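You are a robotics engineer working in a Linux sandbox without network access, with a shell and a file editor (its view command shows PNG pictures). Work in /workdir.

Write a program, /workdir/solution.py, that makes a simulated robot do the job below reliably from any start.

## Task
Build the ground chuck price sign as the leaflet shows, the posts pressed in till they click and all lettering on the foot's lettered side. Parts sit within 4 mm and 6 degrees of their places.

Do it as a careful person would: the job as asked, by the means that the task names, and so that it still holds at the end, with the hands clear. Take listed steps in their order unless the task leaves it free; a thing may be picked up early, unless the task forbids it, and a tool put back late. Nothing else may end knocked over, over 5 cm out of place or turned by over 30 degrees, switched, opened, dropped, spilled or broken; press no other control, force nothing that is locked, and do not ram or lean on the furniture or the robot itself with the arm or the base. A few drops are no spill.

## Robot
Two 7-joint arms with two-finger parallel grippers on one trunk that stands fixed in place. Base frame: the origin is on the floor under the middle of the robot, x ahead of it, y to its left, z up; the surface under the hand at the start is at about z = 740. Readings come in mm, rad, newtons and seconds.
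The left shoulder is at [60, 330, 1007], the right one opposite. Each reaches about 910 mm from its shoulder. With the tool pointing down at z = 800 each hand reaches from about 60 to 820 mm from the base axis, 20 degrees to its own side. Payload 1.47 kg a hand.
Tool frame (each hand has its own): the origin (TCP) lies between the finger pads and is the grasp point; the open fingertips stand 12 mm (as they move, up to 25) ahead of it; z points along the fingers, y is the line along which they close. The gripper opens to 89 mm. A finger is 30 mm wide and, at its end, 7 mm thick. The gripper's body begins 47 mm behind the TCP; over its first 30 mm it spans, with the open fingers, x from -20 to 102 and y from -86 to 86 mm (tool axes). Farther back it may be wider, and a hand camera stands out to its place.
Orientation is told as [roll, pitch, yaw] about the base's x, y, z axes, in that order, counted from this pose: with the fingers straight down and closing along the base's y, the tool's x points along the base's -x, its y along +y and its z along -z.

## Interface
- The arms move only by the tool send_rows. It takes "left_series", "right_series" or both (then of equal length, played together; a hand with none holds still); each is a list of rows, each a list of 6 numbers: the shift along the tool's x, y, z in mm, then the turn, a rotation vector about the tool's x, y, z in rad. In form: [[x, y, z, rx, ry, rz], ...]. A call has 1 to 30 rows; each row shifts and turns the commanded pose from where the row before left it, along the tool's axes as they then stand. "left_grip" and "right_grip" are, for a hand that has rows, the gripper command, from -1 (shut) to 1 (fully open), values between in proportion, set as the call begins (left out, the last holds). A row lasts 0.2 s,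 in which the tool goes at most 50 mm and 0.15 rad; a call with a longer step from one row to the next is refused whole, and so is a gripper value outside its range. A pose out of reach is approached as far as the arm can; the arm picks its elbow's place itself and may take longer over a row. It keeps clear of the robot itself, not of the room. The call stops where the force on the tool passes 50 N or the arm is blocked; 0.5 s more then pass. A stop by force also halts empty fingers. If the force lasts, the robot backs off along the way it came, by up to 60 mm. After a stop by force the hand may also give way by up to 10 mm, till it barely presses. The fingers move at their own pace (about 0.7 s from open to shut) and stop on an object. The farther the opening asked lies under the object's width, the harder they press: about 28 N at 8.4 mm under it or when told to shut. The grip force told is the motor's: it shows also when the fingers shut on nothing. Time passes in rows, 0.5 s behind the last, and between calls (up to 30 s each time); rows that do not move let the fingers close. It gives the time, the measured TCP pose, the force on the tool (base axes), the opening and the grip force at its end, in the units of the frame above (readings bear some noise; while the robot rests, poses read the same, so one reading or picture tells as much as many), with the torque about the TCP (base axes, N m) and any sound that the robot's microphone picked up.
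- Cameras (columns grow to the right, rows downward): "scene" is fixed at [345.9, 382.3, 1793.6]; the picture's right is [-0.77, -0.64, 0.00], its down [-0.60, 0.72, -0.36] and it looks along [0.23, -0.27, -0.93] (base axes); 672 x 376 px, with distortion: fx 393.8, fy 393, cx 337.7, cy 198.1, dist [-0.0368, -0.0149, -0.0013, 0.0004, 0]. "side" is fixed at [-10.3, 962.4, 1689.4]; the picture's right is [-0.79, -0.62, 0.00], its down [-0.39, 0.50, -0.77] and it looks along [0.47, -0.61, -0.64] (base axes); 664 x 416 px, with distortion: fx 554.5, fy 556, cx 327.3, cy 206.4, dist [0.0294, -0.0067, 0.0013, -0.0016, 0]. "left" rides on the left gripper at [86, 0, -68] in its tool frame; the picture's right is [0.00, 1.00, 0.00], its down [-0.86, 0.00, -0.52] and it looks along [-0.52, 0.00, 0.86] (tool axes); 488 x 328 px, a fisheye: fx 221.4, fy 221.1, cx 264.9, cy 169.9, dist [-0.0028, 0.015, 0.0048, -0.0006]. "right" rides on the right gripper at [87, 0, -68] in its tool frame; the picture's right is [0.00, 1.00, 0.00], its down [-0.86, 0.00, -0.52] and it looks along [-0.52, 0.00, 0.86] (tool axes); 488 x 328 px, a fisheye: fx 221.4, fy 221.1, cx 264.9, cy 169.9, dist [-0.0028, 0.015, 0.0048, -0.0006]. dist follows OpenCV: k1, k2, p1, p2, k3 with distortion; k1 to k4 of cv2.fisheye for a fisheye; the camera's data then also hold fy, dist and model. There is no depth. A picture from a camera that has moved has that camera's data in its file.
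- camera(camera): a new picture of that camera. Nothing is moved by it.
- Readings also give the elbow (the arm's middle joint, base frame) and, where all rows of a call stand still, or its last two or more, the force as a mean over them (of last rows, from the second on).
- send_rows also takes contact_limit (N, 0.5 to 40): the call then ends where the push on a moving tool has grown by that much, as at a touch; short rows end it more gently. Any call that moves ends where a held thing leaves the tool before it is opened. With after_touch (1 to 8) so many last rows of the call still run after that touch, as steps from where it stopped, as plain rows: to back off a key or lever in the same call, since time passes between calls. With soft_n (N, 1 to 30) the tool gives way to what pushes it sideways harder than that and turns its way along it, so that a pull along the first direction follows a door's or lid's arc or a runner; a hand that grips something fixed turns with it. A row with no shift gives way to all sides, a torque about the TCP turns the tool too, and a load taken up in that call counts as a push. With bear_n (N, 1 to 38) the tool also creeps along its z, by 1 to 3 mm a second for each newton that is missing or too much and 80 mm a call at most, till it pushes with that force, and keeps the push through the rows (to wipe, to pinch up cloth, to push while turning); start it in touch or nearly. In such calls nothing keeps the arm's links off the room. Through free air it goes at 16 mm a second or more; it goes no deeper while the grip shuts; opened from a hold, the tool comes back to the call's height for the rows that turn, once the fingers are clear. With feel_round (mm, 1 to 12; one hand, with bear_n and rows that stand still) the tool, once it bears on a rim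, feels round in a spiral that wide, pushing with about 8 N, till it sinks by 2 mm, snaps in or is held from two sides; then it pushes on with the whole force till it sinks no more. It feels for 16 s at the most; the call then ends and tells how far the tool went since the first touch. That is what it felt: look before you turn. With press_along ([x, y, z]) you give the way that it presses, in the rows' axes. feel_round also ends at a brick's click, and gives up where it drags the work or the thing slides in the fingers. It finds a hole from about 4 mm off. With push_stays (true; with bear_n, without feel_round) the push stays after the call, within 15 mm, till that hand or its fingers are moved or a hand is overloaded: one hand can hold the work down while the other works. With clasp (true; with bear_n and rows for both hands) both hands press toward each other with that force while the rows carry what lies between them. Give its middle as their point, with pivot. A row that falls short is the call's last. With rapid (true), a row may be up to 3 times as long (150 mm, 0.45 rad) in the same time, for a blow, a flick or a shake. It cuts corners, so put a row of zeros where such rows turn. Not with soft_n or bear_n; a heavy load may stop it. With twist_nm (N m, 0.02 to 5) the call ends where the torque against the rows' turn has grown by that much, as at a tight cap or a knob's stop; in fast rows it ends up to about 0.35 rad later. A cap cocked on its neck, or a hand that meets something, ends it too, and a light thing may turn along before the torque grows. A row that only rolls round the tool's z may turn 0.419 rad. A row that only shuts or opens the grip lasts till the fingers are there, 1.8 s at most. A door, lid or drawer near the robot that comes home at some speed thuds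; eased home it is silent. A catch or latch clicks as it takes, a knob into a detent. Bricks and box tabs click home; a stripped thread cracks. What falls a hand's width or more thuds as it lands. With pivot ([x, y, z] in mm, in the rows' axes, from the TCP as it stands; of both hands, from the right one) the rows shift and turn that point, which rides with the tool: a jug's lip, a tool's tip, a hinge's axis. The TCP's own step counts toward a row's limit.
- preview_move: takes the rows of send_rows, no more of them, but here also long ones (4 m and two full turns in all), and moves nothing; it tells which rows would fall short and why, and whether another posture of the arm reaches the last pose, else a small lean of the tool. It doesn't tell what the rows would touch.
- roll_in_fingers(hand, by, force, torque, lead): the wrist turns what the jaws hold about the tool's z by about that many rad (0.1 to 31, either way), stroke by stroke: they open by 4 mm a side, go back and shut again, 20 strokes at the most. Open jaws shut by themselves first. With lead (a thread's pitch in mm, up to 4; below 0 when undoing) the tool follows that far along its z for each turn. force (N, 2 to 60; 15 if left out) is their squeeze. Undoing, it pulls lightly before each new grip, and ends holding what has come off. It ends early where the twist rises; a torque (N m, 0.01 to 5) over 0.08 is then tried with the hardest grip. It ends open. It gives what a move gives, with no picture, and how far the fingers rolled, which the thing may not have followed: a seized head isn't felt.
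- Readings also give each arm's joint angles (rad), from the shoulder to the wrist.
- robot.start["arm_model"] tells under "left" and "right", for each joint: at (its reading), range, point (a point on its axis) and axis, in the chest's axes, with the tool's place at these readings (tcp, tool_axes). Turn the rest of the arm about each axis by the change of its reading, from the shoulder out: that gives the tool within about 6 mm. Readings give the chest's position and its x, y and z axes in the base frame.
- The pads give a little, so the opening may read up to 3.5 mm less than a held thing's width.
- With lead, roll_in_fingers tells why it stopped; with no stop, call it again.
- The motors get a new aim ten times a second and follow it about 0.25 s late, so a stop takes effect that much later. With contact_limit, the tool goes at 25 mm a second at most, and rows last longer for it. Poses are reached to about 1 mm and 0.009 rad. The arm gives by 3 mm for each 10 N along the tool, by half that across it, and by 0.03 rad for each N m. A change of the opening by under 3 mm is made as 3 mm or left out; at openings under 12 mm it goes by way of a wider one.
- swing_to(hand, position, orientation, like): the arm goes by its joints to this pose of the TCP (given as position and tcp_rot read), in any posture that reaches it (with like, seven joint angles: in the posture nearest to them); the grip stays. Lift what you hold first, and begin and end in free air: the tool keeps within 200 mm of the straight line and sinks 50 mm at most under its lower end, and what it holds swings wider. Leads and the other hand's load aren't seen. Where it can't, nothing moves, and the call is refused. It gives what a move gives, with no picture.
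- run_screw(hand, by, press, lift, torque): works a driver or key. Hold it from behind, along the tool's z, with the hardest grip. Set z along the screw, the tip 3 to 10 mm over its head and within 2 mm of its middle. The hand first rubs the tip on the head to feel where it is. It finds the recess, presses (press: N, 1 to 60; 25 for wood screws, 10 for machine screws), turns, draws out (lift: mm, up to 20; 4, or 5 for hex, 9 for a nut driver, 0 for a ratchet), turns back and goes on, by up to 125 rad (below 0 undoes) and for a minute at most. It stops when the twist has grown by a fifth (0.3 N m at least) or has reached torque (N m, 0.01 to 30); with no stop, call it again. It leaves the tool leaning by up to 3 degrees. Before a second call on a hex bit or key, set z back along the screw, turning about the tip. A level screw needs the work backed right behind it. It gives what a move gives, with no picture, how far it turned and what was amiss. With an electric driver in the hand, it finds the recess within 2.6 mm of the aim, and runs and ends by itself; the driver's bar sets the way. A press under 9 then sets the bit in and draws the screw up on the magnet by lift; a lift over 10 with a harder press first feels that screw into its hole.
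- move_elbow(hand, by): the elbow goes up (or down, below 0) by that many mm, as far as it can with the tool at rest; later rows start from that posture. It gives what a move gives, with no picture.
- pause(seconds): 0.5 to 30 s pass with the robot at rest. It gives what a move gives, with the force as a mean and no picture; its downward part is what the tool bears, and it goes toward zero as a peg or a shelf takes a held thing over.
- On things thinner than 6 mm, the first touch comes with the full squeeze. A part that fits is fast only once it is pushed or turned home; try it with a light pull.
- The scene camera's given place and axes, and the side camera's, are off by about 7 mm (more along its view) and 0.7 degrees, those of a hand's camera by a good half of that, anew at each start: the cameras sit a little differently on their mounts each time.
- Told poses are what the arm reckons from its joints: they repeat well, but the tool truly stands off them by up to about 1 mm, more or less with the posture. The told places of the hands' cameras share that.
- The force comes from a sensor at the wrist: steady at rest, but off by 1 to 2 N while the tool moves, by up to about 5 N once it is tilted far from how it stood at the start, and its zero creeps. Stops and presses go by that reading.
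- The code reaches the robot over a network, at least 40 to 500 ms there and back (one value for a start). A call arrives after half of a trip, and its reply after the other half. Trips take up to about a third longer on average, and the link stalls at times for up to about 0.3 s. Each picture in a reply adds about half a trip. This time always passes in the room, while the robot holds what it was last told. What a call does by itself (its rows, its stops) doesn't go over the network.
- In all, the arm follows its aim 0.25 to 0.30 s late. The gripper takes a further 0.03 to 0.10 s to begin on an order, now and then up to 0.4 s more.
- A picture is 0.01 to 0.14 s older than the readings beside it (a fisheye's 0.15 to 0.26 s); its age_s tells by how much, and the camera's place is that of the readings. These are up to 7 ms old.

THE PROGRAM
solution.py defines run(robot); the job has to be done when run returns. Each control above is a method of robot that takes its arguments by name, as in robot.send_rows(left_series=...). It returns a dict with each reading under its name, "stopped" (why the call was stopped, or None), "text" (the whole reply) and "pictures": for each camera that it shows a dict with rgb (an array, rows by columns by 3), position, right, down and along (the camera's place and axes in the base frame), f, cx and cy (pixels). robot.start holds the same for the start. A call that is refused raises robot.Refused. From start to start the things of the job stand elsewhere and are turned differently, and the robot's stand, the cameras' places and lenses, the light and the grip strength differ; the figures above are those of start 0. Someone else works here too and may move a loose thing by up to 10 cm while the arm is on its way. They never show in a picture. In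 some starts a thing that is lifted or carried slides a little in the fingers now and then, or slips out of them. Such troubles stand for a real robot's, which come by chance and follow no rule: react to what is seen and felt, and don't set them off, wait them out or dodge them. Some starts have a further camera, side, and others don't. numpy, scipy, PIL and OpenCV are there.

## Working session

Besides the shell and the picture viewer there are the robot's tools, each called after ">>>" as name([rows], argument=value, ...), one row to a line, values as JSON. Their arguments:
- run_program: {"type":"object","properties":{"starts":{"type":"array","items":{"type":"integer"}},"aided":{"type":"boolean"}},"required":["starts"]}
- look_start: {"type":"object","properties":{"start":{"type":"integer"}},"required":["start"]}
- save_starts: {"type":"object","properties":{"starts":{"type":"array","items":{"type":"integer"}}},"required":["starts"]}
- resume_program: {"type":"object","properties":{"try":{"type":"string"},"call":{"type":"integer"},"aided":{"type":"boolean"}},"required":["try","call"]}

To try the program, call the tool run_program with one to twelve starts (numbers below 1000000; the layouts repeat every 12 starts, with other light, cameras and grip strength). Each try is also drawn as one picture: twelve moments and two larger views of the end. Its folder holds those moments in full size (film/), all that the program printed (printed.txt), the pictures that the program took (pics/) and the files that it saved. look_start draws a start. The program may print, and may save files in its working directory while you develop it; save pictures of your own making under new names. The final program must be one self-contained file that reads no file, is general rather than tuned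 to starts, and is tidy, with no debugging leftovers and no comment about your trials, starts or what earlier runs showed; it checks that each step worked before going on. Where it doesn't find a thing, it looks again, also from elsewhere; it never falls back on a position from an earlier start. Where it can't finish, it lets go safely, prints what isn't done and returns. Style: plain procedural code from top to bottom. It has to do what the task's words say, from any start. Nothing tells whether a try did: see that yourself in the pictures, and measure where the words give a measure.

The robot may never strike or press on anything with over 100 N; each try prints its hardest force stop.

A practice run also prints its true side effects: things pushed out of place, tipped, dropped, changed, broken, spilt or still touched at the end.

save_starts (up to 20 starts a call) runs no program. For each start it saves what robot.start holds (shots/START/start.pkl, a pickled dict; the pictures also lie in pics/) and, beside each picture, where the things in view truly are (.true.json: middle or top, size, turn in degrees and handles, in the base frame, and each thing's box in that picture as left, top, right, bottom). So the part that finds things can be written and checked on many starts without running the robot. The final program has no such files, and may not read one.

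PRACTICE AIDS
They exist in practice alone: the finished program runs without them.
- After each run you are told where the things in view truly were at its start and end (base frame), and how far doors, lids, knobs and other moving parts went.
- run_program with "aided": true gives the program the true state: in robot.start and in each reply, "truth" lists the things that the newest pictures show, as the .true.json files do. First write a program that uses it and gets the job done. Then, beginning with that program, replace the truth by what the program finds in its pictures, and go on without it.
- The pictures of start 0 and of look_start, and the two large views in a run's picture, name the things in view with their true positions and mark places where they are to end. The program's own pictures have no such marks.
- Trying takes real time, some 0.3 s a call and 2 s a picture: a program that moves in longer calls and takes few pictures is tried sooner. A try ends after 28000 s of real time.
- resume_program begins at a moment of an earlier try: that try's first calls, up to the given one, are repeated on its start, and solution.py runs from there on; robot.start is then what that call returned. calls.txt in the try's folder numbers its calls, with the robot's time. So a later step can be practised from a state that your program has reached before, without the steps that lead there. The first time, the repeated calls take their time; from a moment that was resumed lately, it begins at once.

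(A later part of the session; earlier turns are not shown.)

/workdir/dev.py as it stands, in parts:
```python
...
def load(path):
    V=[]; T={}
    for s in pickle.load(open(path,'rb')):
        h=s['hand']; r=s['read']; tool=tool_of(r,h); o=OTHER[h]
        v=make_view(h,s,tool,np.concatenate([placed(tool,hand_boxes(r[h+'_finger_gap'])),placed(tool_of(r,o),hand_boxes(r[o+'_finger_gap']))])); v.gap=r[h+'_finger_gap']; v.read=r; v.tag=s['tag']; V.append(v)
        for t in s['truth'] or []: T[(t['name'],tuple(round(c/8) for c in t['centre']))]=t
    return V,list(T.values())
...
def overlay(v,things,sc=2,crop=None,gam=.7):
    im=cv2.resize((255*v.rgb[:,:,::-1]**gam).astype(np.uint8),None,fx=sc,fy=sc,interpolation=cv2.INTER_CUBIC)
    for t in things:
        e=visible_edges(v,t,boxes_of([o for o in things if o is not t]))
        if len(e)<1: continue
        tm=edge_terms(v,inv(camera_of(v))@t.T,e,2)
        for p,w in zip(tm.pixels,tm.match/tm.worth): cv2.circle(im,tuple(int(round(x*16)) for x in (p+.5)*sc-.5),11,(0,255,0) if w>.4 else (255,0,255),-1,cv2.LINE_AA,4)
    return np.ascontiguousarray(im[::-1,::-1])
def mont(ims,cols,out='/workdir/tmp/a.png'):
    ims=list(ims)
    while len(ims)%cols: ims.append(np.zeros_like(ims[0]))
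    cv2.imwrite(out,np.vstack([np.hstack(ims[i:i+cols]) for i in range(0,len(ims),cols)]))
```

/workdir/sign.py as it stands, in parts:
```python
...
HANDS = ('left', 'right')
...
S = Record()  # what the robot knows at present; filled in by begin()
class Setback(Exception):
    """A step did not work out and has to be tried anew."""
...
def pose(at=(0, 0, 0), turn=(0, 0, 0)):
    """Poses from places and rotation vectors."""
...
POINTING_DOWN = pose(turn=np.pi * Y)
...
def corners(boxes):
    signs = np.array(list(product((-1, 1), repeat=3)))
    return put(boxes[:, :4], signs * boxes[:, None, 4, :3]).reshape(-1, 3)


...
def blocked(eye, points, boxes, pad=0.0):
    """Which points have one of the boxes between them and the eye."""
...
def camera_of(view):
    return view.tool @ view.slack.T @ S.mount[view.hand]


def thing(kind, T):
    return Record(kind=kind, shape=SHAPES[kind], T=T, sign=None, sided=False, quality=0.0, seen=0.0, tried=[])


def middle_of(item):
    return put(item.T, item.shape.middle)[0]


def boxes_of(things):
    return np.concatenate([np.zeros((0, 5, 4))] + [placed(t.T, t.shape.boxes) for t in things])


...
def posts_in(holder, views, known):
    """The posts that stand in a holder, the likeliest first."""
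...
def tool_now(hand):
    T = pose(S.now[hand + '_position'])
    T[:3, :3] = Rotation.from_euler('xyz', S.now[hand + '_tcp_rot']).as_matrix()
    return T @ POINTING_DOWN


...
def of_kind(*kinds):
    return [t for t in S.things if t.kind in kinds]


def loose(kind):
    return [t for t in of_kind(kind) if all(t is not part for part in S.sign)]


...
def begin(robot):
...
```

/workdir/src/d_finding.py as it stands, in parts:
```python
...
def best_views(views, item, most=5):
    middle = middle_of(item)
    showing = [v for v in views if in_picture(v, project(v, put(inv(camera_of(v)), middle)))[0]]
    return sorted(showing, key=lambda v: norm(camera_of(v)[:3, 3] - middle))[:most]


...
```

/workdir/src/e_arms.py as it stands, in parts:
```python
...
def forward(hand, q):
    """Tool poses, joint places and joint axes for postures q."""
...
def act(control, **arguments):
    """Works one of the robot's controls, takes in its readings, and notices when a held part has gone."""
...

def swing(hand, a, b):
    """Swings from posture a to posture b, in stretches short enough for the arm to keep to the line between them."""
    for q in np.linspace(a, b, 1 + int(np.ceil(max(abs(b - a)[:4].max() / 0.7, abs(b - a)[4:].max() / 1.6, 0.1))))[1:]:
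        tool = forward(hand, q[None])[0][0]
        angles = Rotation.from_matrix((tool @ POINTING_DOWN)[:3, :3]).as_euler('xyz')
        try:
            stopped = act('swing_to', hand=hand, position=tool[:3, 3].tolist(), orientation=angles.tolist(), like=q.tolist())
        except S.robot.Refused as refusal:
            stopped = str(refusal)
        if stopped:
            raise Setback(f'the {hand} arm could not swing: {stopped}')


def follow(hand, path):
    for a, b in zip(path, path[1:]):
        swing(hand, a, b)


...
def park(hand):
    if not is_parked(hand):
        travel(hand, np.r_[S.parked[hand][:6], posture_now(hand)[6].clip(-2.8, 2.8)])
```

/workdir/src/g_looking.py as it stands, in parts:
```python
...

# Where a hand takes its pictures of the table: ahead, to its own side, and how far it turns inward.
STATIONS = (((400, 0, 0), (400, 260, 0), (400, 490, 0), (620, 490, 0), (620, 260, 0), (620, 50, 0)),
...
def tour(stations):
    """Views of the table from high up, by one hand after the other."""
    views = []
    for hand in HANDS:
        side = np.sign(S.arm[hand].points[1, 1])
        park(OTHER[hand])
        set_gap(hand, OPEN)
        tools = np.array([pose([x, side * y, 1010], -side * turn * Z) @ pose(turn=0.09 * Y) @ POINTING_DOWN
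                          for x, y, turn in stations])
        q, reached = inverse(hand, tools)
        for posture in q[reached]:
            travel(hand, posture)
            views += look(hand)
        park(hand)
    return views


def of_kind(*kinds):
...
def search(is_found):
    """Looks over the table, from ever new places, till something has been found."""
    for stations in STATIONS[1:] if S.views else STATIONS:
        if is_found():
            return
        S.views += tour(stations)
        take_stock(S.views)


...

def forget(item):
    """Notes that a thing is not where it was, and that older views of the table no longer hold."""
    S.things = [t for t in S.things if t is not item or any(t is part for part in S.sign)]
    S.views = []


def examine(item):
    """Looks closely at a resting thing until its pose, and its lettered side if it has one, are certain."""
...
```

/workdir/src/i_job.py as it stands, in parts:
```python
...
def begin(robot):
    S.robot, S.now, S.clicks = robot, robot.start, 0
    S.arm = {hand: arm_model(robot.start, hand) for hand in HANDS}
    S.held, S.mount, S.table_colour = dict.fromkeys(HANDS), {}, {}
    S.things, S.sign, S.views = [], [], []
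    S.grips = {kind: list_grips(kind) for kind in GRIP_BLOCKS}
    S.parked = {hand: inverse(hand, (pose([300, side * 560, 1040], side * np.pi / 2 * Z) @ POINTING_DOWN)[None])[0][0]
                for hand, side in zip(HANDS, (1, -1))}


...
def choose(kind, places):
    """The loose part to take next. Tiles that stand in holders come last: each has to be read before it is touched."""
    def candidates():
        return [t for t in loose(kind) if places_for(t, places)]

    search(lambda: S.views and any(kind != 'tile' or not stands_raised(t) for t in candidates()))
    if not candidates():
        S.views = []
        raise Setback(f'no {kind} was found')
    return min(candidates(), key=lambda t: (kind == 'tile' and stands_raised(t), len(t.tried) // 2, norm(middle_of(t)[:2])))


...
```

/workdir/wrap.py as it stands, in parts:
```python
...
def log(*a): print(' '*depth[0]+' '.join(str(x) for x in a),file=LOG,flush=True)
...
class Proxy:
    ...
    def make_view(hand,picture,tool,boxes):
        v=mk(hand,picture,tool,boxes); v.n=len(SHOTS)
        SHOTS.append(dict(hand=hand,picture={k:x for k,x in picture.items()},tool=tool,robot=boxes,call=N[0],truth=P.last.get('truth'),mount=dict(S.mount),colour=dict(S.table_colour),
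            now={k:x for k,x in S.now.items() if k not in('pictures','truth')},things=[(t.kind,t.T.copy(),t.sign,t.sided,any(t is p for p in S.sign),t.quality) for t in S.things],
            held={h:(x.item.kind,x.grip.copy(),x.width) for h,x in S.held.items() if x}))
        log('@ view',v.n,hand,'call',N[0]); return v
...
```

```bash
cd /workdir; head -190 runs/008_start0/log.txt | cut -c1-220
```

```text
> first_look
 # 1 swing r [ 448.8 -280.5 1022.7] F [ 0. -1.  0.] gap 88.8 dq0.02 
 # 2 swing r [ 425.4 -394.1 1036. ] F [ 0.2 -0.1  0. ] gap 88.8 dq0.00 
 # 3 swing r [ 372.2 -488.2 1042.3] F [ 0.1 -0.2  0.1] gap 88.8 dq0.03 
 # 4 swing r [ 299.9 -559.7 1040.3] F [-0.1 -0.4  0.2] gap 88.8 dq0.05 
 # 5 send_ l [ 417.2  200.4 1050.2] F [-0.1  0.3  0. ] gap 88.8 n1  
 # 6 swing l [ 400.3    1.5 1009.9] F [-0.2 -0.1  0. ] gap 88.8 dq0.07 
 @ view 0 left call 8
 # 9 swing l [ 399.7  262.6 1009.8] F [-0.3  0.1  0. ] gap 88.8 dq0.01 
 @ view 1 left call 11
 # 12 swing l [ 413.9  316.9 1011.5] F [ 0.   0.2 -0.1] gap 88.8 dq0.03 
 # 13 swing l [ 418.   374.4 1011.2] F [-0.1  0.   0. ] gap 88.8 dq0.05 
 # 14 swing l [ 413.8  432.6 1010.6] F [ 0.1 -0.1 -0.1] gap 88.8 dq0.01 
 # 15 swing l [ 399.5  489.9 1010. ] F [-0.3 -0.1  0. ] gap 88.8 dq0.06 
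 @ view 2 left call 17
 # 18 swing l [ 514.   501.9 1029.1] F [-0.5  0.1 -0.1] gap 88.8 dq0.11 
 # 19 swing l [ 620.   489.5 1009.7] F [-0.4  0.   0.1] gap 88.8 dq0.02 
 @ view 3 left call 21
 # 22 swing l [ 627.8  433.  1006.5] F [-0.3  0.1 -0.3] gap 88.8 dq0.03 
 # 23 swing l [ 630.8  375.5 1004.3] F [-0.3 -0.1 -0.1] gap 88.8 dq0.01 
 # 24 swing l [ 628.8  317.6 1005.8] F [-0.2  0.2  0.1] gap 88.8 dq0.04 
 # 25 swing l [ 619.6  260.1 1009.9] F [-0.2  0.2 -0.3] gap 88.8 dq0.05 
 @ view 4 left call 27
 # 28 swing l [ 619.6   49.2 1010.2] F [-0.3  0.  -0.1] gap 88.8 dq0.02 
 @ view 5 left call 30
 # 31 swing l [ 546.9  403.7 1073.5] F [-0.1  0.2  0.1] gap 88.8 dq0.02 
 # 32 swing l [ 299.6  559.9 1039.9] F [-0.2 -0.1 -0.2] gap 88.8 dq0.06 
 # 33 send_ r [ 300.  -559.9 1040.1] F [ 0.4 -0.3 -0.2] gap 88.8 n1  
 # 34 swing r [ 427.  -425.  1039.2] F [0.4 0.1 0. ] gap 88.8 dq0.03 
 # 35 swing r [ 472.2 -219.6 1029.4] F [ 0.6 -0.4 -0.2] gap 88.8 dq0.01 
 # 36 swing r [ 399.6   -0.6 1009.6] F [-0.5 -0.1  0. ] gap 88.8 dq0.26 
 @ view 6 right call 38
 # 39 swing r [ 400.4 -258.6 1010. ] F [-0.2 -0.2  0. ] gap 88.8 dq0.00 
 @ view 7 right call 41
 # 42 swing r [ 414.7 -314.8 1010.3] F [ 0.2 -0.2  0.1] gap 88.8 dq0.03 
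 # 43 swing r [ 419.7 -372.  1010.6] F [ 0.4 -0.2 -0.5] gap 88.8 dq0.01 
 # 44 swing r [ 414.7 -432.  1010.9] F [ 0.2 -0.2 -0.1] gap 88.8 dq0.02 
 # 45 swing r [ 400.9 -489.8 1009.6] F [-0.2 -0.1  0. ] gap 88.8 dq0.02 
 @ view 8 right call 47
 # 48 swing r [ 513.5 -502.2 1028.2] F [ 0.2 -0.2  0. ] gap 88.8 dq0.09 
 # 49 swing r [ 619.  -490.1 1010.1] F [ 0.6  0.2 -0.4] gap 88.8 dq0.04 
 @ view 9 right call 51
 # 52 swing r [ 627.1 -434.  1006.2] F [ 0.  -0.5 -0.2] gap 88.8 dq0.04 
 # 53 swing r [ 630.5 -375.4 1004.3] F [-0.1 -0.1  0. ] gap 88.8 dq0.04 
 # 54 swing r [ 628.1 -317.9 1006. ] F [ 0.3 -0.1 -0.3] gap 88.8 dq0.03 
 # 55 swing r [ 619.3 -260.3 1009.5] F [0.1 0.1 0.3] gap 88.8 dq0.02 
 @ view 10 right call 57
 # 58 swing r [ 619.5  -49.6 1009.5] F [-0.2 -0.3 -0.3] gap 88.8 dq0.02 
 @ view 11 right call 60
 # 61 swing r [ 547.9 -403.5 1074.7] F [0.2 0.  0.4] gap 88.8 dq0.04 
 # 62 swing r [ 301.2 -559.7 1040.4] F [ 0.4 -0.4 -0.2] gap 88.8 dq0.06 
 > take_stock .
 < take_stock None cpu12.5
 stock foot:0.76 leaflet:0.58 panel:0.58 panel holder:0.68 spare panel:0.85 panel holder:0.78 flag:0.69 flag holder:0.77 tile:0.80 tile:0.74 tile:0.67 tile:0.72 tile:0.52 tile:0.82 tile:0.83 tile:0.85 bar:0.71 rail:0.81 
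< first_look None cpu15.1
> examine <foot  [607.7  99.6 757.9] q0.76>
 # 63 swing l [529.8 414.9 996.7] F [-0.4  0.1  0.2] gap 88.8 dq0.06 
 # 64 swing l [596.9  52.9 882. ] F [0.  0.2 0.1] gap 88.8 dq0.02 
 @ view 12 left call 66
 # 67 swing l [556.7  91.5 893.9] F [0.  0.8 0.4] gap 88.8 dq0.07 
 @ view 13 left call 69
 > settle <foot  [607.7  99.6 757.9] q0.76> .
 < settle 0.63 <foot  [608.9  99.9 757.5] q0.63> cpu0.2
 ink foot [None, '0.441 d0.71 s1.00'] foot
< examine None <foot foot [608.89  99.87 757.53] q0.63> cpu0.6
  truth sign foot est-true [ 0.89 -0.13 -0.47] yaw -90.0 tilt 0 est yaw -90.1 tilt 0.1
# 70 swing l [509.8 444.6 979.5] F [-0.3  0.3  0.1] gap 88.8 dq0.03 
# 71 swing l [ 300.1  559.5 1039.6] F [-0.1  0.1  0. ] gap 88.8 dq0.06 
> search .
< search None cpu0.0
> examine <post  [816.75 -50.99 828.37] q0.50>
 # 72 swing r [ 516.1 -506.9 1076.5] F [0.4 0.  0.4] gap 88.8 dq0.06 
 # 73 swing r [ 699.5 -339.4 1067.9] F [ 0.5 -0.1  0.6] gap 88.8 dq0.01 
 # 74 swing r [ 783.5  -90.  1021.6] F [ 0.8 -0.8  0.4] gap 88.8 dq0.00 
 @ view 14 right call 76
 # 77 swing r [ 780.2  -95.6 1014.6] F [ 1.  -0.3  0.4] gap 88.8 dq0.02 
 # 78 swing r [ 772.2  -96.3 1010.9] F [ 1.1 -0.5  0.5] gap 88.8 dq0.02 
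 # 79 swing r [ 757.6  -92.4 1008.5] F [ 1.6 -0.6  0.7] gap 88.8 dq0.04 
 @ view 15 right call 81
 > settle <post  [816.75 -50.99 828.37] q0.50> .
 < settle 0.65 <post  [816.3  -51.22 827.93] q0.65> cpu0.0
< examine None <post  [816.3  -51.22 827.93] q0.65> cpu0.3
  truth grooved post est-true [-0.7  -0.22 -0.07] yaw -82.0 tilt 0 est yaw 98.6 tilt 0.1
> pick_up <post  [816.3  -51.22 827.93] q0.65> .
 > plan_pick <post  [816.3  -51.22 827.93] q0.65> .
 < plan_pick None <post  [816.3  -51.22 827.93] q0.65> cpu0.7
< pick_up SETBACK no hand can reach the post
> get_clear left
< get_clear None cpu0.0
> get_clear right
< get_clear None cpu0.0
# 82 swing r [ 599.3 -444.5 1050.4] F [1.  0.  0.8] gap 88.8 dq0.19 
# 83 swing r [ 300.4 -559.1 1040.3] F [-0.1 -0.5  0.1] gap 88.8 dq0.05 
> search .
< search None cpu0.0
> examine <post  [816.3  -51.22 827.93] q0.65>
 # 84 swing r [ 514.6 -506.4 1075.6] F [ 0.6 -0.4  0.4] gap 88.8 dq0.05 
 # 85 swing r [ 697.9 -340.1 1067.8] F [ 0.3 -0.3  0.1] gap 88.8 dq0.02 
 # 86 swing r [ 782.1  -90.5 1021. ] F [ 0.6 -1.   0.3] gap 88.8 dq0.01 
 @ view 16 right call 88
 # 89 swing r [ 779.9  -96.6 1014.3] F [ 1.2 -0.5  0.4] gap 88.8 dq0.02 
 # 90 swing r [ 771.2  -96.4 1009.6] F [1.  0.1 0.7] gap 88.8 dq0.02 
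 # 91 swing r [ 757.2  -92.6 1008.5] F [ 1.2 -0.4  1.1] gap 88.8 dq0.03 
 @ view 17 right call 93
 > settle <post  [816.3  -51.22 827.93] q0.65> .
 < settle 0.67 <post  [816.41 -51.21 827.62] q0.67> cpu0.0
< examine None <post  [816.41 -51.21 827.62] q0.67> cpu0.3
  truth grooved post est-true [-0.59 -0.21 -0.38] yaw -82.0 tilt 0 est yaw 98.5 tilt 0.1
> pick_up <post  [816.41 -51.21 827.62] q0.67> .
 > plan_pick <post  [816.41 -51.21 827.62] q0.67> .
 < plan_pick None <post  [816.41 -51.21 827.62] q0.67> cpu0.7
< pick_up SETBACK no hand can reach the post
> get_clear left
< get_clear None cpu0.0
> get_clear right
< get_clear None cpu0.0
# 94 swing r [ 596.9 -446.4 1050.1] F [ 1.1 -0.3  0.5] gap 88.8 dq0.05 
# 95 swing r [ 299.2 -560.6 1039.6] F [ 0.1 -0.4 -0.1] gap 88.8 dq0.04 
> search .
< search None cpu0.0
> examine <post  [821.62 -86.05 828.39] q0.47>
 # 96 swing r [ 610.8 -447.5  999.5] F [1.  0.2 1.1] gap 88.8 dq0.04 
 # 97 swing r [ 707.5 -108.4  963.6] F [ 2.1 -0.2  1.3] gap 88.8 dq0.03 
 @ view 18 right call 99
 # 100 swing r [726.5 -87.3 975.6] F [ 2.  -0.5  1.1] gap 88.8 dq0.01 
 # 101 swing r [ 743.3 -114.1  999.4] F [ 1.  -0.4  1.6] gap 88.8 dq0.03 
 @ view 19 right call 103
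 > settle <post  [821.62 -86.05 828.39] q0.47> .
 < settle 0.26 <post  [821.62 -86.05 828.39] q0.47> cpu0.0
 # 104 swing r [ 773.5 -111.6 1015.7] F [ 1.1 -0.1  0.9] gap 88.8 dq0.00 
 @ view 20 right call 106
 > settle <post  [821.62 -86.05 828.39] q0.47> .
 < settle 0.22 <post  [821.62 -86.05 828.39] q0.47> cpu0.0
< examine SETBACK the post is not where it was
> get_clear left
< get_clear None cpu0.0
> get_clear right
< get_clear None cpu0.0
# 107 swing r [ 600.5 -456.7 1057.4] F [ 0.4 -0.2  0.3] gap 88.8 dq0.05 
# 108 swing r [ 299.7 -559.8 1041. ] F [-0.2 -0.1  0.5] gap 88.8 dq0.06 
> search .
 # 109 send_ l [ 300.   560.2 1040. ] F [-0.1  0.1 -0.1] gap 88.8 n1  
 # 110 swing l [ 428.   423.9 1039.5] F [-0.2  0.4  0. ] gap 88.8 dq0.02 
 # 111 swing l [ 472.5  221.3 1029.6] F [-0.4  0.   0.1] gap 88.8 dq0.00 
 # 112 swing l [ 401.1    1.9 1010.1] F [-0.1 -0.2 -0.2] gap 88.8 dq0.24 
 @ view 21 left call 114
 # 115 swing l [ 400.3  259.2 1010.2] F [-0.1 -0.1 -0.2] gap 88.8 dq0.00 
 @ view 22 left call 117
 # 118 swing l [ 415.   313.4 1010.6] F [-0.1  0.  -0.1] gap 88.8 dq0.03 
 # 119 swing l [ 419.4  372.3 1010.6] F [-0.1 -0.2 -0.1] gap 88.8 dq0.01 
 # 120 swing l [ 414.9  430.9 1010.6] F [-0.1 -0.1  0.3] gap 88.8 dq0.03 
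 # 121 swing l [ 399.8  490.1 1010.2] F [ 0.  -0.3 -0.2] gap 88.8 dq0.02 
 @ view 23 left call 123
 # 124 swing l [ 514.7  501.4 1028.4] F [-0.1  0.   0. ] gap 88.8 dq0.09 
 # 125 swing l [ 620.   490.1 1009.7] F [-0.1  0.  -0.1] gap 88.8 dq0.03 
 @ view 24 left call 127
 # 128 swing l [ 628.5  433.3 1006.4] F [-0.2 -0.1 -0.2] gap 88.8 dq0.02 
 # 129 swing l [ 631.7  375.7 1005. ] F [-0.1 -0.1 -0.2] gap 88.8 dq0.02 
 # 130 swing l [ 628.3  317.  1006. ] F [ 0.  -0.3  0.1] gap 88.8 dq0.01 
 # 131 swing l [ 620.2  260.  1010.2] F [-0.1 -0.1 -0.1] gap 88.8 dq0.01 
 @ view 25 left call 133
 # 134 swing l [ 619.5   49.5 1008.9] F [-0.2 -0.3 -0.6] gap 88.8 dq0.02 
 @ view 26 left call 136
 # 137 swing l [ 549.   401.5 1072.8] F [-0.2 -0.3  0. ] gap 88.8 dq0.01 
 # 138 swing l [ 299.5  559.6 1039.8] F [-0.1  0.2 -0.1] gap 88.8 dq0.06 
 # 139 send_ r [ 299.9 -559.6 1040.1] F [ 0.1 -0.2  0. ] gap 88.8 n1  
 # 140 swing r [ 428.1 -422.2 1039.9] F [ 0.  -0.2 -0.2] gap 88.8 dq0.02 
 # 141 swing r [ 471.8 -220.3 1029.9] F [-0.2 -0.1 -0.2] gap 88.8 dq0.01 
 # 142 swing r [ 400.4   -0.6 1010.2] F [ 0.  -0.7 -0.3] gap 88.8 dq0.25 
 @ view 27 right call 144
 # 145 swing r [ 400.3 -259.1 1009.7] F [ 0.  -0.5 -0.2] gap 88.8 dq0.01 
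 @ view 28 right call 147
 # 148 swing r [ 414.6 -313.8 1011.3] F [-0.2 -0.2  0.1] gap 88.8 dq0.03 
 # 149 swing r [ 419.2 -372.8 1011.3] F [-0.1 -0.1  0.1] gap 88.8 dq0.00 
 # 150 swing r [ 414.  -431.9 1010.7] F [ 0.1 -0.9 -0.4] gap 88.8 dq0.02 
 # 151 swing r [ 400.1 -490.3 1009.8] F [-0.2 -0.4 -0.1] gap 88.8 dq0.02 
 @ view 29 right call 153
 # 154 swing r [ 514.8 -501.5 1028.2] F [ 0.4 -0.4 -0.5] gap 88.8 dq0.09 
 # 155 swing r [ 619.1 -490.3 1010.5] F [ 0.2 -0.4 -0.1] gap 88.8 dq0.03 
 @ view 30 right call 157
 # 158 swing r [ 628.3 -432.2 1005.9] F [ 0.  -0.6 -0.5] gap 88.8 dq0.01 
 # 159 swing r [ 630.9 -374.9 1004.8] F [ 0.2 -0.7 -0.3] gap 88.8 dq0.01 
 # 160 swing r [ 628.3 -317.  1006.1] F [ 0.2 -0.4 -0.5] gap 88.8 dq0.04 
 # 161 swing r [ 620.1 -259.8 1010.4] F [-0.1 -0.5 -0.5] gap 88.8 dq0.05 
 @ view 31 right call 163
 # 164 swing r [ 634.  -165.3 1008. ] F [ 0.2 -0.5 -0.5] gap 88.8 dq0.02 
 # 165 swing r [ 619.8  -49.6 1009.8] F [-0.3 -0.6 -0.3] gap 88.8 dq0.03 
 @ view 32 right call 167
 # 168 swing r [ 549.4 -401.1 1074. ] F [0.  0.  0.1] gap 88.8 dq0.05 
 # 169 swing r [ 301.8 -559.5 1040.3] F [ 0.4 -0.3 -0.2] gap 88.8 dq0.06 
```

```bash
cd /workdir; cat >> dev.py <<'E'
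def load_run(d):
    """views of a run made with wrap.py"""
    d=d if '/' in d else __import__('glob').glob(f'/workdir/runs/{d}*')[0]
    sh=pickle.load(open(d+'/views.pkl','rb')); st=pickle.load(open(d+'/start.pkl','rb'))
    class R: start=st
    begin(R); V=[]
    for n,s in enumerate(sh):
        v=make_view(s['hand'],s['picture'],s['tool'],s['robot']); v.s=s; v.n=n; V.append(v)
    S.mount=dict(sh[-1]['mount']); S.table_colour=dict(sh[-1]['colour'])
    return V
def restore(v):
    s=v.s; S.now=s['now']; S.things=[]; S.sign=[]
    for k,T,sg,sd,built,q in s['things']:
        t=thing(k,T); t.sign=sg; t.sided=sd; t.quality=q; t.home=T; S.things.append(t)
        if built: S.sign.append(t)
    S.foot=of_kind('foot')[0] if S.things else None; S.held=dict.fromkeys(HANDS)
    for h,(k,g,w) in s['held'].items():
        S.held[h]=Record(item=min(loose(k),key=lambda t:norm(t.T-tool_now(h)@inv(g))),grip=g,width=w)
def truths(v): return [b for b in map(true_thing,v.s['truth'] or []) if b]
E
grep -n "^ *stock" runs/008_start0/log.txt | cut -c1-700
cat > tmp/t2.py <<'E'
from dev import *
V=load_run('008_start0'); restore(V[14])
for t in S.things[-6:]: print(t.kind,middle_of(t),t.quality,t.T[:3,0])
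h=of_kind('post holder')[0]; S.things=[t for t in S.things if t.kind!='post']
print([(round(p.quality,2),middle_of(p).round(0)) for p in posts_in(h,V[:12],S.things)])
restore(V[14])
mont([overlay(V[i],of_kind('post','post holder'),1.3) for i in (5,6,11,14)],2)
E
./py tmp/t2.py
```

```text
54: stock foot:0.76 leaflet:0.58 panel:0.58 panel holder:0.68 spare panel:0.85 panel holder:0.78 flag:0.69 flag holder:0.77 tile:0.80 tile:0.74 tile:0.67 tile:0.72 tile:0.52 tile:0.82 tile:0.83 tile:0.85 bar:0.71 rail:0.81 tile holder:0.86 tile holder:0.74 post holder:0.77 post:0.50 post:0.47
193: stock foot:0.63 leaflet:0.58 panel:0.58 panel holder:0.68 spare panel:0.85 panel holder:0.78 flag:0.69 flag holder:0.77 tile:0.80 tile:0.74 tile:0.67 tile:0.72 tile:0.52 tile:0.82 tile:0.83 tile:0.85 bar:0.71 rail:0.81 tile holder:0.86 tile holder:0.74 post holder:0.77 post:0.67 post:0.48
267: stock foot:0.63 leaflet:0.58 panel:0.58 panel holder:0.68 spare panel:0.85 panel holder:0.78 flag:0.69 flag holder:0.77 tile:0.80 tile:0.74 tile:0.67 tile:0.72 tile:0.52 tile:0.82 tile:0.83 tile:0.85 bar:0.71 rail:0.81 tile holder:0.86 tile holder:0.74 post holder:0.77 post:0.67 post:0.49
341: stock foot:0.63 leaflet:0.58 panel:0.58 panel holder:0.68 spare panel:0.85 panel holder:0.78 flag:0.69 flag holder:0.77 tile:0.80 tile:0.74 tile:0.67 tile:0.72 tile:0.52 tile:0.82 tile:0.83 tile:0.85 bar:0.71 rail:0.81 tile holder:0.86 tile holder:0.74 post holder:0.77 post:0.67 post:0.48
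rail [662.75 365.64 750.96] 0.8128872700695204 [ 0.01 -1.    0.  ]
tile holder [ 528.27 -230.31  749.85] 0.8627038902326175 [-0.  1. -0.]
tile holder [ 632.69 -230.32  750.04] 0.7375037175113888 [0. 1. 0.]
post holder [ 829.86 -145.36  753.9 ] 0.7709673303035911 [-0.14  0.99 -0.  ]
post [816.75 -50.99 828.37] 0.4951720322096881 [-0.14  0.99 -0.  ]
post [821.62 -86.05 828.39] 0.46914167557282155 [-0.14  0.99 -0.  ]
[(np.float64(0.5), array([817., -51., 828.])), (np.float64(0.47), array([822., -86., 828.])), (np.float64(0.03), array([ 845., -257.,  828.]))]
```

View /workdir/tmp/a.png

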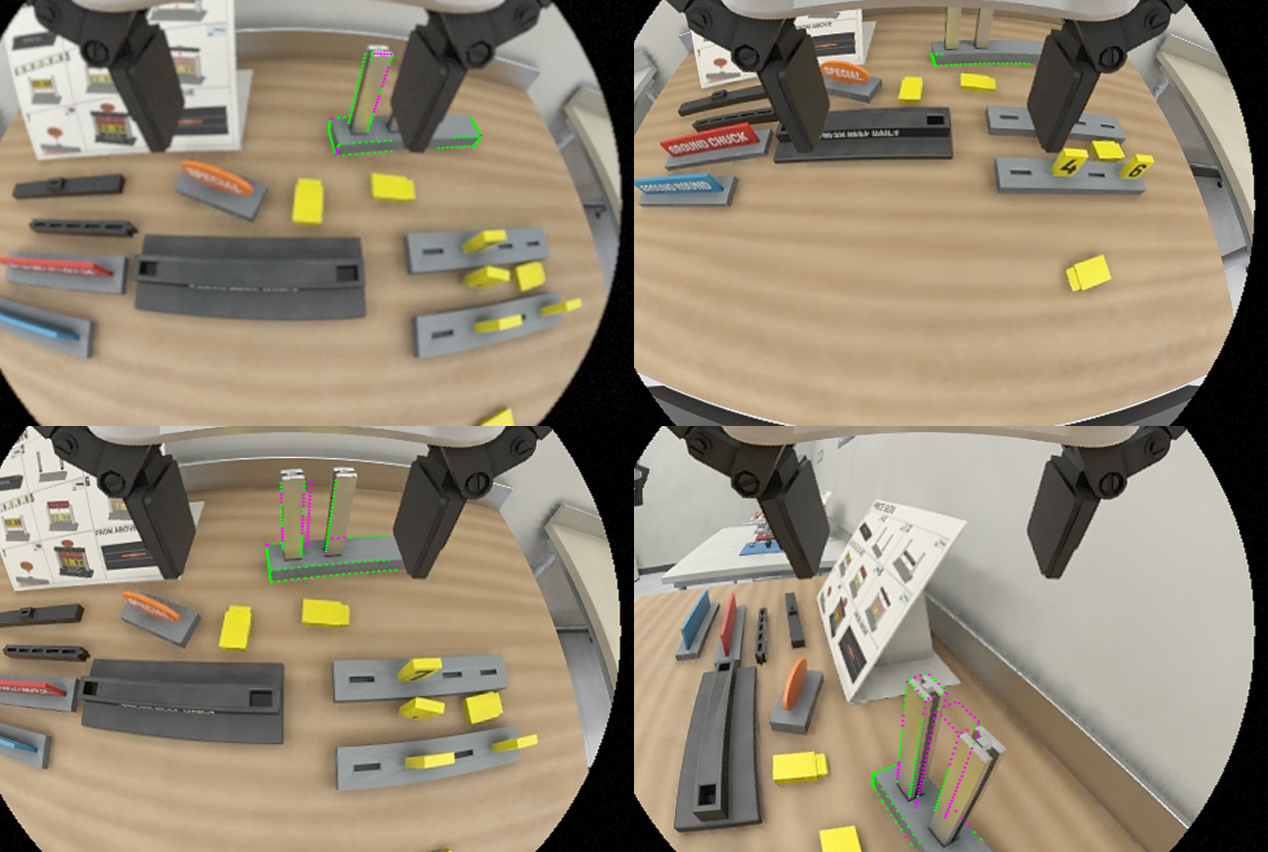

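```bash
cd /workdir; python - <<'E'
p='/workdir/src/e_arms.py'; s=open(p).read()
a=s.index('def swing(hand, a, b)'); b=s.index('def follow(')
s=s[:a]+'''def swing(hand, a, b):
    """Swings from posture a to posture b, in stretches short enough for the arm to keep to the line between them."""
    tools = forward(hand, np.linspace(a, b, 7))[0]
    places = tools[:, :3, 3]
    bulge = norm(places - np.linspace(places[0], places[-1], 7), axis=1).max()
    if bulge > 90 or places[:, 2].min() < places[[0, -1], 2].min() - 25 or abs(b - a).max() > 1.9:
        return follow(hand, [a, (a + b) / 2, b])
    angles = Rotation.from_matrix((tools[-1] @ POINTING_DOWN)[:3, :3]).as_euler('xyz')
    try:
        stopped = act('swing_to', hand=hand, position=places[-1].tolist(), orientation=angles.tolist(), like=b.tolist())
    except S.robot.Refused as refusal:
        stopped = str(refusal)
    if stopped:
        raise Setback(f'the {hand} arm could not swing: {stopped}')


'''+s[b:]
open(p,'w').write(s)
p='/workdir/src/d_finding.py'; s=open(p).read()
s=s.replace('''    return sorted(showing, key=lambda v: norm(camera_of(v)[:3, 3] - middle))[:most]''','''    ends = corners(boxes_of([item])[:1])
    return sorted(showing, key=lambda v: norm(camera_of(v)[:3, 3] - middle)
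                  * (1 + blocked(camera_of(v)[:3, 3], ends, v.robot).mean()))[:most]''')
open(p,'w').write(s)
p='/workdir/src/g_looking.py'; s=open(p).read()
a=s.index('# Where a hand takes'); b=s.index('STOCK =')
s=s[:a]+'''# Where a hand takes pictures of the table: how far ahead and to its own side, how far it turns inward and leans ahead.
STATIONS = (((400, 0, 0, 0), (400, 260, 0, 0), (420, 500, 0, 0), (620, 490, 0, 0), (620, 260, 0, 0), (620, 50, 0, 0),
             (680, 70, 0, 0.45), (700, 330, 0, 0.45)),
            ((470, 130, 0.5, 0), (640, 160, 1.3, 0), (700, 400, 1.0, 0.3), (520, 600, 0.8, 0.2), (330, 380, 0.3, 0)),
            ((330, 60, -0.6, 0), (560, 30, -1.2, 0.2), (560, 330, -0.7, 0.3), (600, 480, 2.0, 0), (560, 150, 2.4, 0)))
'''+s[b:]
s=s.replace('''@ pose(turn=0.09 * Y) @ POINTING_DOWN
                          for x, y, turn in stations])''','''@ pose(turn=(0.09 - lean) * Y) @ POINTING_DOWN
                          for x, y, turn, lean in stations])''')
s=s.replace('''        park(hand)
    return views
''','''        park(hand)
    S.tours += 1
    return views
''')
s=s.replace("for stations in STATIONS[1:] if S.views else STATIONS:\n        if is_found():","for stations in STATIONS[S.tours:]:\n        if S.tours and is_found():")
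s=s.replace('''def forget(item):''','''def forget(item, views=()):''').replace('''    S.views = []


def examine''','''    S.views, S.tours = list(views), 0


def examine''').replace("        forget(item)\n        raise Setback(f'the {item.kind} is not where","        forget(item, views)\n        raise Setback(f'the {item.kind} is not where")
open(p,'w').write(s)
p='/workdir/src/i_job.py'; s=open(p).read()
s=s.replace("S.things, S.sign, S.views = [], [], []","S.things, S.sign, S.views, S.tours = [], [], [], 0").replace("search(lambda: S.views and any(","search(lambda: any(").replace("        S.views = []\n","        S.views, S.tours = [], 0\n")
open(p,'w').write(s)
E
python build.py
```

```text
(no output)
```

>>> run_program(starts=[0], aided=true)

```text
start 0: the program ran to its end; ended at 360 s after 220 calls; force stops 0; side effects: none; picture: runs/009_start0/film.png
truly, at the start (base frame, mm): price rail middle [663.0, 366.0, 751.0], turned 91.0 degrees; dollar tile middle [381.0, -215.0, 746.0], turned 12.0 degrees; figure three tile middle [586.0, -316.0, 746.0], turned -175.0 degrees; point tile middle [588.0, -197.0, 772.0], turned -106.0 degrees; figure nine tile middle [710.0, 24.0, 746.0], turned -95.0 degrees; figure eight tile middle [730.0, -96.0, 746.0], turned 175.0 degrees; ground chuck panel middle [594.0, 387.0, 774.0], turned -87.0 degrees; cross bar middle [733.0, 433.0, 755.0], turned -88.0 degrees; offer flag middle [725.0, 142.0, 777.0], turned -111.0 degrees; grooved post middle [817.0, -51.0, 828.0], turned -82.0 degrees; grooved post middle [825.0, -110.0, 828.0], turned -82.0 degrees; figure four tile middle [528.0, -198.0, 781.0], turned -90.0 degrees; tile holder middle [528.0, -230.0, 750.0], turned -90.0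 degrees; figure six tile middle [528.0, -326.0, 780.0], turned -90.0 degrees; figure seven tile middle [633.0, -198.0, 781.0], turned -90.0 degrees; tile holder middle [633.0, -230.0, 750.0], turned -90.0 degrees
truly, at the end (base frame, mm): price rail middle [663.0, 366.0, 751.0], turned 91.0 degrees; dollar tile middle [381.0, -215.0, 746.0], turned 12.0 degrees; figure three tile middle [586.0, -316.0, 746.0], turned -175.0 degrees; point tile middle [588.0, -197.0, 772.0], turned -106.0 degrees; figure nine tile middle [710.0, 24.0, 746.0], turned -95.0 degrees; figure eight tile middle [730.0, -96.0, 746.0], turned 175.0 degrees; ground chuck panel middle [594.0, 387.0, 774.0], turned -87.0 degrees; cross bar middle [733.0, 433.0, 755.0], turned -88.0 degrees; offer flag middle [725.0, 142.0, 777.0], turned -111.0 degrees; grooved post middle [608.0, 215.0, 836.0], turned -89.0 degrees; grooved post middle [825.0, -110.0, 829.0], turned -78.0 degrees; ground round panel middle [508.0, 430.0, 774.0], turned -90.0 degrees; panel holder middle [508.0, 430.0, 748.0], turned -90.0 degrees; figure six tile middle [528.0, -326.0, 780.0], turned -90.0 degrees; panel holder middle [594.0, 387.0, 748.0], turned -87.0 degrees
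the left arm could not swing: it found no way there; nothing moved
the right hand missed the post
the post has moved
the post has moved
the right hand missed the post
the right hand missed the post
Not done: post [115]
calls 220 pics 43 real 282 cpu 27 built 2
```

```bash
cd /workdir; cat > lg <<'E'
#!/bin/bash
# compact log: lg run [from] [to]
f=$(ls -d /workdir/runs/$1*|head -1)/log.txt
grep -v -E '^ *(> (take_stock|settle|plan_pick|plan_handover|measure_|search|get_clear|sits_right|watch)|< (search|get_clear))' $f | sed -n "${2:-1},${3:-9999}p" | sed -E 's/  +/ /g; s/\[ /[/g; s/ \]/]/g' | cut -c1-${W:-170}
E
chmod +x lg; ./lg 009 | sed -n '48,$p' | grep -v "swing.*dq0.[01]. *$"
```

```text
 @ view 14 right call 63
 @ view 15 right call 69
 < take_stock None cpu13.5
 stock foot:0.78 leaflet:0.58 panel:0.56 panel holder:0.67 spare panel:0.86 panel holder:0.76 flag:0.68 flag holder:0.73 tile:0.82 tile:0.65 tile:0.68 tile:0.73 tile:0.84
< first_look None cpu16.2
> examine <foot [607.9 99.7 757.8] q0.78>
 @ view 16 left call 74
 @ view 17 left call 77
 < settle 0.65 <foot [608.7 99.7 757.6] q0.65> cpu0.2
 ink foot [None, '0.451 d0.70 s1.00'] foot
< examine None <foot foot [608.69 99.73 757.58] q0.65> cpu0.6
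 truth sign foot est-true [0.69 -0.27 -0.42] yaw -90.0 tilt 0 est yaw -89.9 tilt 0.1
> examine <post [816.49 -50.83 828.4] q0.47>
 @ view 18 right call 83
 @ view 19 right call 89
 < settle 0.61 <post [816.24 -51.47 827.99] q0.61> cpu0.0
< examine None <post [816.24 -51.47 827.99] q0.61> cpu0.3
 truth grooved post est-true [-0.76 -0.47 -0.01] yaw -82.0 tilt 0 est yaw 98.9 tilt 0.1
> pick_up <post [816.24 -51.47 827.99] q0.61> .
 < plan_pick {cost=1.16 hand=right width=24.00 spare=14.00} <post [816.24 -51.47 827.99] q0.61> cpu1.0
 # 90 send_ r [758.5 -91.7 1008.5] F [1.1 -0.1 0.6] gap 37.9 n1 
 @ view 20 right call 94
 # 95 send_ r [810.6 -51.9 984.] F [1. -0.4 1.5] gap 37.9 n1 
 # 96 send_ r [811. -52.9 915.6] F [1.2 -0.5 0.9] gap 37.9 n14 contact_limit=6 
 # 97 send_ r [810.8 -52.8 915.6] F [1.4 -0.1 1.] gap 24.0 n1 
 # 98 send_ r [810.3 -53.3 983.7] F [1.3 -0.3 -0.5] gap 24.0 n14 contact_limit=20 
< pick_up None <post [816.02 -51.87 896.06] q0.61> cpu1.0
> put_in right {cost=0.14 spare=14.00}
 < watch left cpu0.2
 @ view 21 left call 104
 @ view 22 right call 105
 < measure_sign 0.66 cpu0.0
 truth sign foot est-true [0.19 0.06 -0.21] yaw -90.0 tilt 0 est yaw -89.9 tilt 0.1
 < measure_held 0.73 cpu0.1
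 truth grooved post est-true [0.81 -0.99 -0.71] yaw -90.0 tilt 0 est yaw 89.8 tilt 0.9
 # 106 send_ r [601.6 214.2 980.9] F [0.9 -0.1 0.] gap 24.0 n1 
 # 107 send_ r [601.2 215.1 951.5] F [1.3 -0.3 0.2] gap 24.0 n6 contact_limit=8 
 @ view 23 left call 109
 @ view 24 right call 110
 < measure_sign 0.64 cpu0.0
 truth sign foot est-true [-0.16 0.23 -0.05] yaw -90.0 tilt 0 est yaw -89.9 tilt 0.1
 < measure_held 0.63 cpu0.1
 truth grooved post est-true [0.33 0.16 -1.14] yaw -90.0 tilt 1 est yaw 90.0 tilt 0.6
 # 111 send_ r [600.3 214.8 951.1] F [1.2 -0.1 -0.3] gap 24.0 n1 contact_limit=8 
 # 112 send_ r [601.3 215.3 922.7] F [0.2 -0.4 4.4] gap 24.0 n7 contact_limit=8 
 # 113 send_ r [601.4 215.2 922.6] F [1.1 0.4 1.5] gap 37.7 n1 
 # 114 send_ r [601.9 215.1 980.8] F [1.6 0. 1.4] gap 37.7 n3 
< put_in None cpu0.5
@ view 25 left call 116
@ view 26 right call 117
 < measure_sign 0.61 cpu0.0
 truth sign foot est-true [-0.11 0.11 0.03] yaw -90.0 tilt 0 est yaw -89.8 tilt 0.1
< sits_right . <post [607.96 215.71 835.1] q0.61> cpu0.0
 truth grooved post est-true [-0.47 -0.04 -1.25] yaw -89.0 tilt 0 est yaw 90.2 tilt 0.1
> press_home <post [607.53 214.96 834.75] q0.61>
 # 118 send_ l [554.6 313.2 887.3] F [0.2 0.5 -0.2] gap 0.0 n1 
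 # 120 swing_to REFUSED it found no way there; nothing moved
< press_home SETBACK the left arm could not swing: it found no way there; nothing moved
> examine <post [824.82 -110.35 828.4] q0.50>
 @ view 27 right call 127
 @ view 28 right call 131
 < settle 0.43 <post [824.67 -111.71 828.3] q0.43> cpu0.0
 @ view 29 right call 135
 < settle 0.47 <post [824.16 -111.77 828.27] q0.47> cpu0.1
< examine None <post [824.16 -111.77 828.27] q0.47> cpu0.6
 truth grooved post est-true [-0.84 -1.77 0.27] yaw -82.0 tilt 0 est yaw 112.5 tilt 0.0
> pick_up <post [824.16 -111.77 828.27] q0.47> .
 < plan_pick {cost=0.71 hand=right width=24.00 spare=14.00} <post [824.16 -111.77 828.27] q0.47> cpu0.9
 # 136 send_ r [782. -139.8 1025.7] F [1. -0.2 0.4] gap 37.7 n1 
 @ view 30 right call 140
 # 141 send_ r [819.2 -111.9 974.9] F [0.9 -0.2 0.5] gap 37.7 n1 
 # 142 send_ r [820.8 -113.1 906.3] F [1.3 0. 0.5] gap 37.7 n14 contact_limit=6 
 # 143 send_ r [820.6 -113. 906.5] F [1.5 2. 1.8] gap 26.9 n1 
 # 144 send_ r [820.2 -113.9 905.5] F [1. -0.3 0.7] gap 37.9 n1 
 # 145 send_ r [819.9 -114.1 974.9] F [1.4 -0.8 0.2] gap 37.9 n2 
< pick_up SETBACK the right hand missed the post
> examine <post [823.81 -110.82 828.26] q0.47>
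 @ view 31 right call 151
 @ view 32 right call 155
 < settle 0.54 <post [823.69 -112.05 828.25] q0.54> cpu0.0
< examine None <post [823.69 -112.05 828.25] q0.54> cpu0.4
 truth grooved post est-true [-1.31 -2.05 -0.75] yaw -79.0 tilt 0 est yaw 116.3 tilt 0.1
> pick_up <post [823.69 -112.05 828.25] q0.54> .
 < plan_pick {cost=0.71 hand=right width=24.00 spare=14.00} <post [823.69 -112.05 828.25] q0.54> cpu1.0
 # 156 send_ r [733.1 -26.8 937.8] F [2.4 0.3 2.6] gap 37.9 n1 
 @ view 33 right call 161
< pick_up SETBACK the post has moved
> examine <post [823.69 -112.05 828.25] q0.54>
 @ view 34 right call 167
 @ view 35 right call 171
 < settle 0.51 <post [824.32 -112.12 828.24] q0.51> cpu0.0
< examine None <post [824.32 -112.12 828.24] q0.51> cpu0.3
 truth grooved post est-true [-0.68 -2.12 -0.76] yaw -79.0 tilt 0 est yaw 113.2 tilt 0.1
> pick_up <post [824.32 -112.12 828.24] q0.51> .
 < plan_pick {cost=1.03 hand=right width=24.00 spare=14.00} <post [824.32 -112.12 828.24] q0.51> cpu1.0
 # 172 send_ r [726.3 -44.9 957.1] F [2. 0.3 2.4] gap 37.9 n1 
 @ view 36 right call 177
< pick_up SETBACK the post has moved
> examine <post [824.32 -112.12 828.24] q0.51>
 @ view 37 right call 183
 @ view 38 right call 187
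 < settle 0.48 <post [824.4 -111.97 828.19] q0.48> cpu0.0
< examine None <post [824.4 -111.97 828.19] q0.48> cpu0.3
 truth grooved post est-true [-0.6 -1.97 -0.81] yaw -79.0 tilt 0 est yaw 113.6 tilt 0.1
> pick_up <post [824.4 -111.97 828.19] q0.48> .
 < plan_pick {cost=1.08 hand=right width=24.00 spare=14.00} <post [824.4 -111.97 828.19] q0.48> cpu1.0
 # 188 send_ r [727. -44.2 956.8] F [1.9 0.5 2.4] gap 37.9 n1 
 @ view 39 right call 193
 # 194 send_ r [820. -113.3 974.9] F [1.8 -0.5 0.9] gap 37.9 n1 
 # 195 send_ r [819.1 -113.9 904.5] F [1.4 -0.3 1.3] gap 37.9 n14 contact_limit=6 
 # 196 send_ r [818.7 -114.1 904.5] F [1.6 0. 1.5] gap 26.9 n1 
 # 197 send_ r [818.7 -114. 904.4] F [1.6 -0.5 1.1] gap 37.9 n1 
 # 198 send_ r [818.8 -114.5 974.4] F [1.3 -0.3 0.6] gap 37.9 n2 
< pick_up SETBACK the right hand missed the post
> examine <post [824.05 -111.66 828.18] q0.48>
 @ view 40 right call 204
 @ view 41 right call 208
 < settle 0.47 <post [824.53 -111.86 828.15] q0.47> cpu0.0
< examine None <post [824.53 -111.86 828.15] q0.47> cpu0.3
 truth grooved post est-true [-0.47 -1.86 -0.85] yaw -78.0 tilt 0 est yaw 113.6 tilt 0.1
> pick_up <post [824.53 -111.86 828.15] q0.47> .
 < plan_pick {cost=1.09 hand=right width=24.00 spare=14.00} <post [824.53 -111.86 828.15] q0.47> cpu1.1
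 # 209 send_ r [727.6 -44.9 957.3] F [2.3 0.6 2.3] gap 37.9 n1 
 @ view 42 right call 213
 # 214 send_ r [819.6 -113. 965.8] F [1.2 -0.6 0.9] gap 37.9 n1 
 # 215 send_ r [818.4 -111.6 894.6] F [1.1 -0.3 0.8] gap 37.9 n15 contact_limit=6 
 # 216 send_ r [818.6 -111.7 895.] F [1.4 -0.2 1.3] gap 26.9 n1 
 # 217 send_ r [818.5 -111.7 894.9] F [1.1 -0.4 0.8] gap 37.9 n1 
 # 218 send_ r [818.7 -111.8 965.4] F [1.3 -0.5 1.2] gap 37.9 n2 
< pick_up SETBACK the right hand missed the post
```

```bash
cd /workdir; cat > tmp/v.py <<'E'
# v.py run cols scale kinds(or -) idx...   (overlay of the things as known at the next view)
from dev import *
V=load_run(sys.argv[1]); ims=[]
for a in sys.argv[5:]:
    i=int(a); restore(V[i]); S.mount=V[i].s['mount'] or S.mount
    th=[] if sys.argv[4]=='-' else of_kind(*sys.argv[4].split(',')) if sys.argv[4]!='all' else S.things
    im=overlay(V[i],th,float(sys.argv[3])); cv2.putText(im,f'{i} {V[i].hand}',(4,16),0,.55,(0,0,255),2); ims.append(im)
mont(ims,int(sys.argv[2]))
E
./py tmp/v.py 009 2 1.5 - 23 27 29 30
```

```text
(no output)
```

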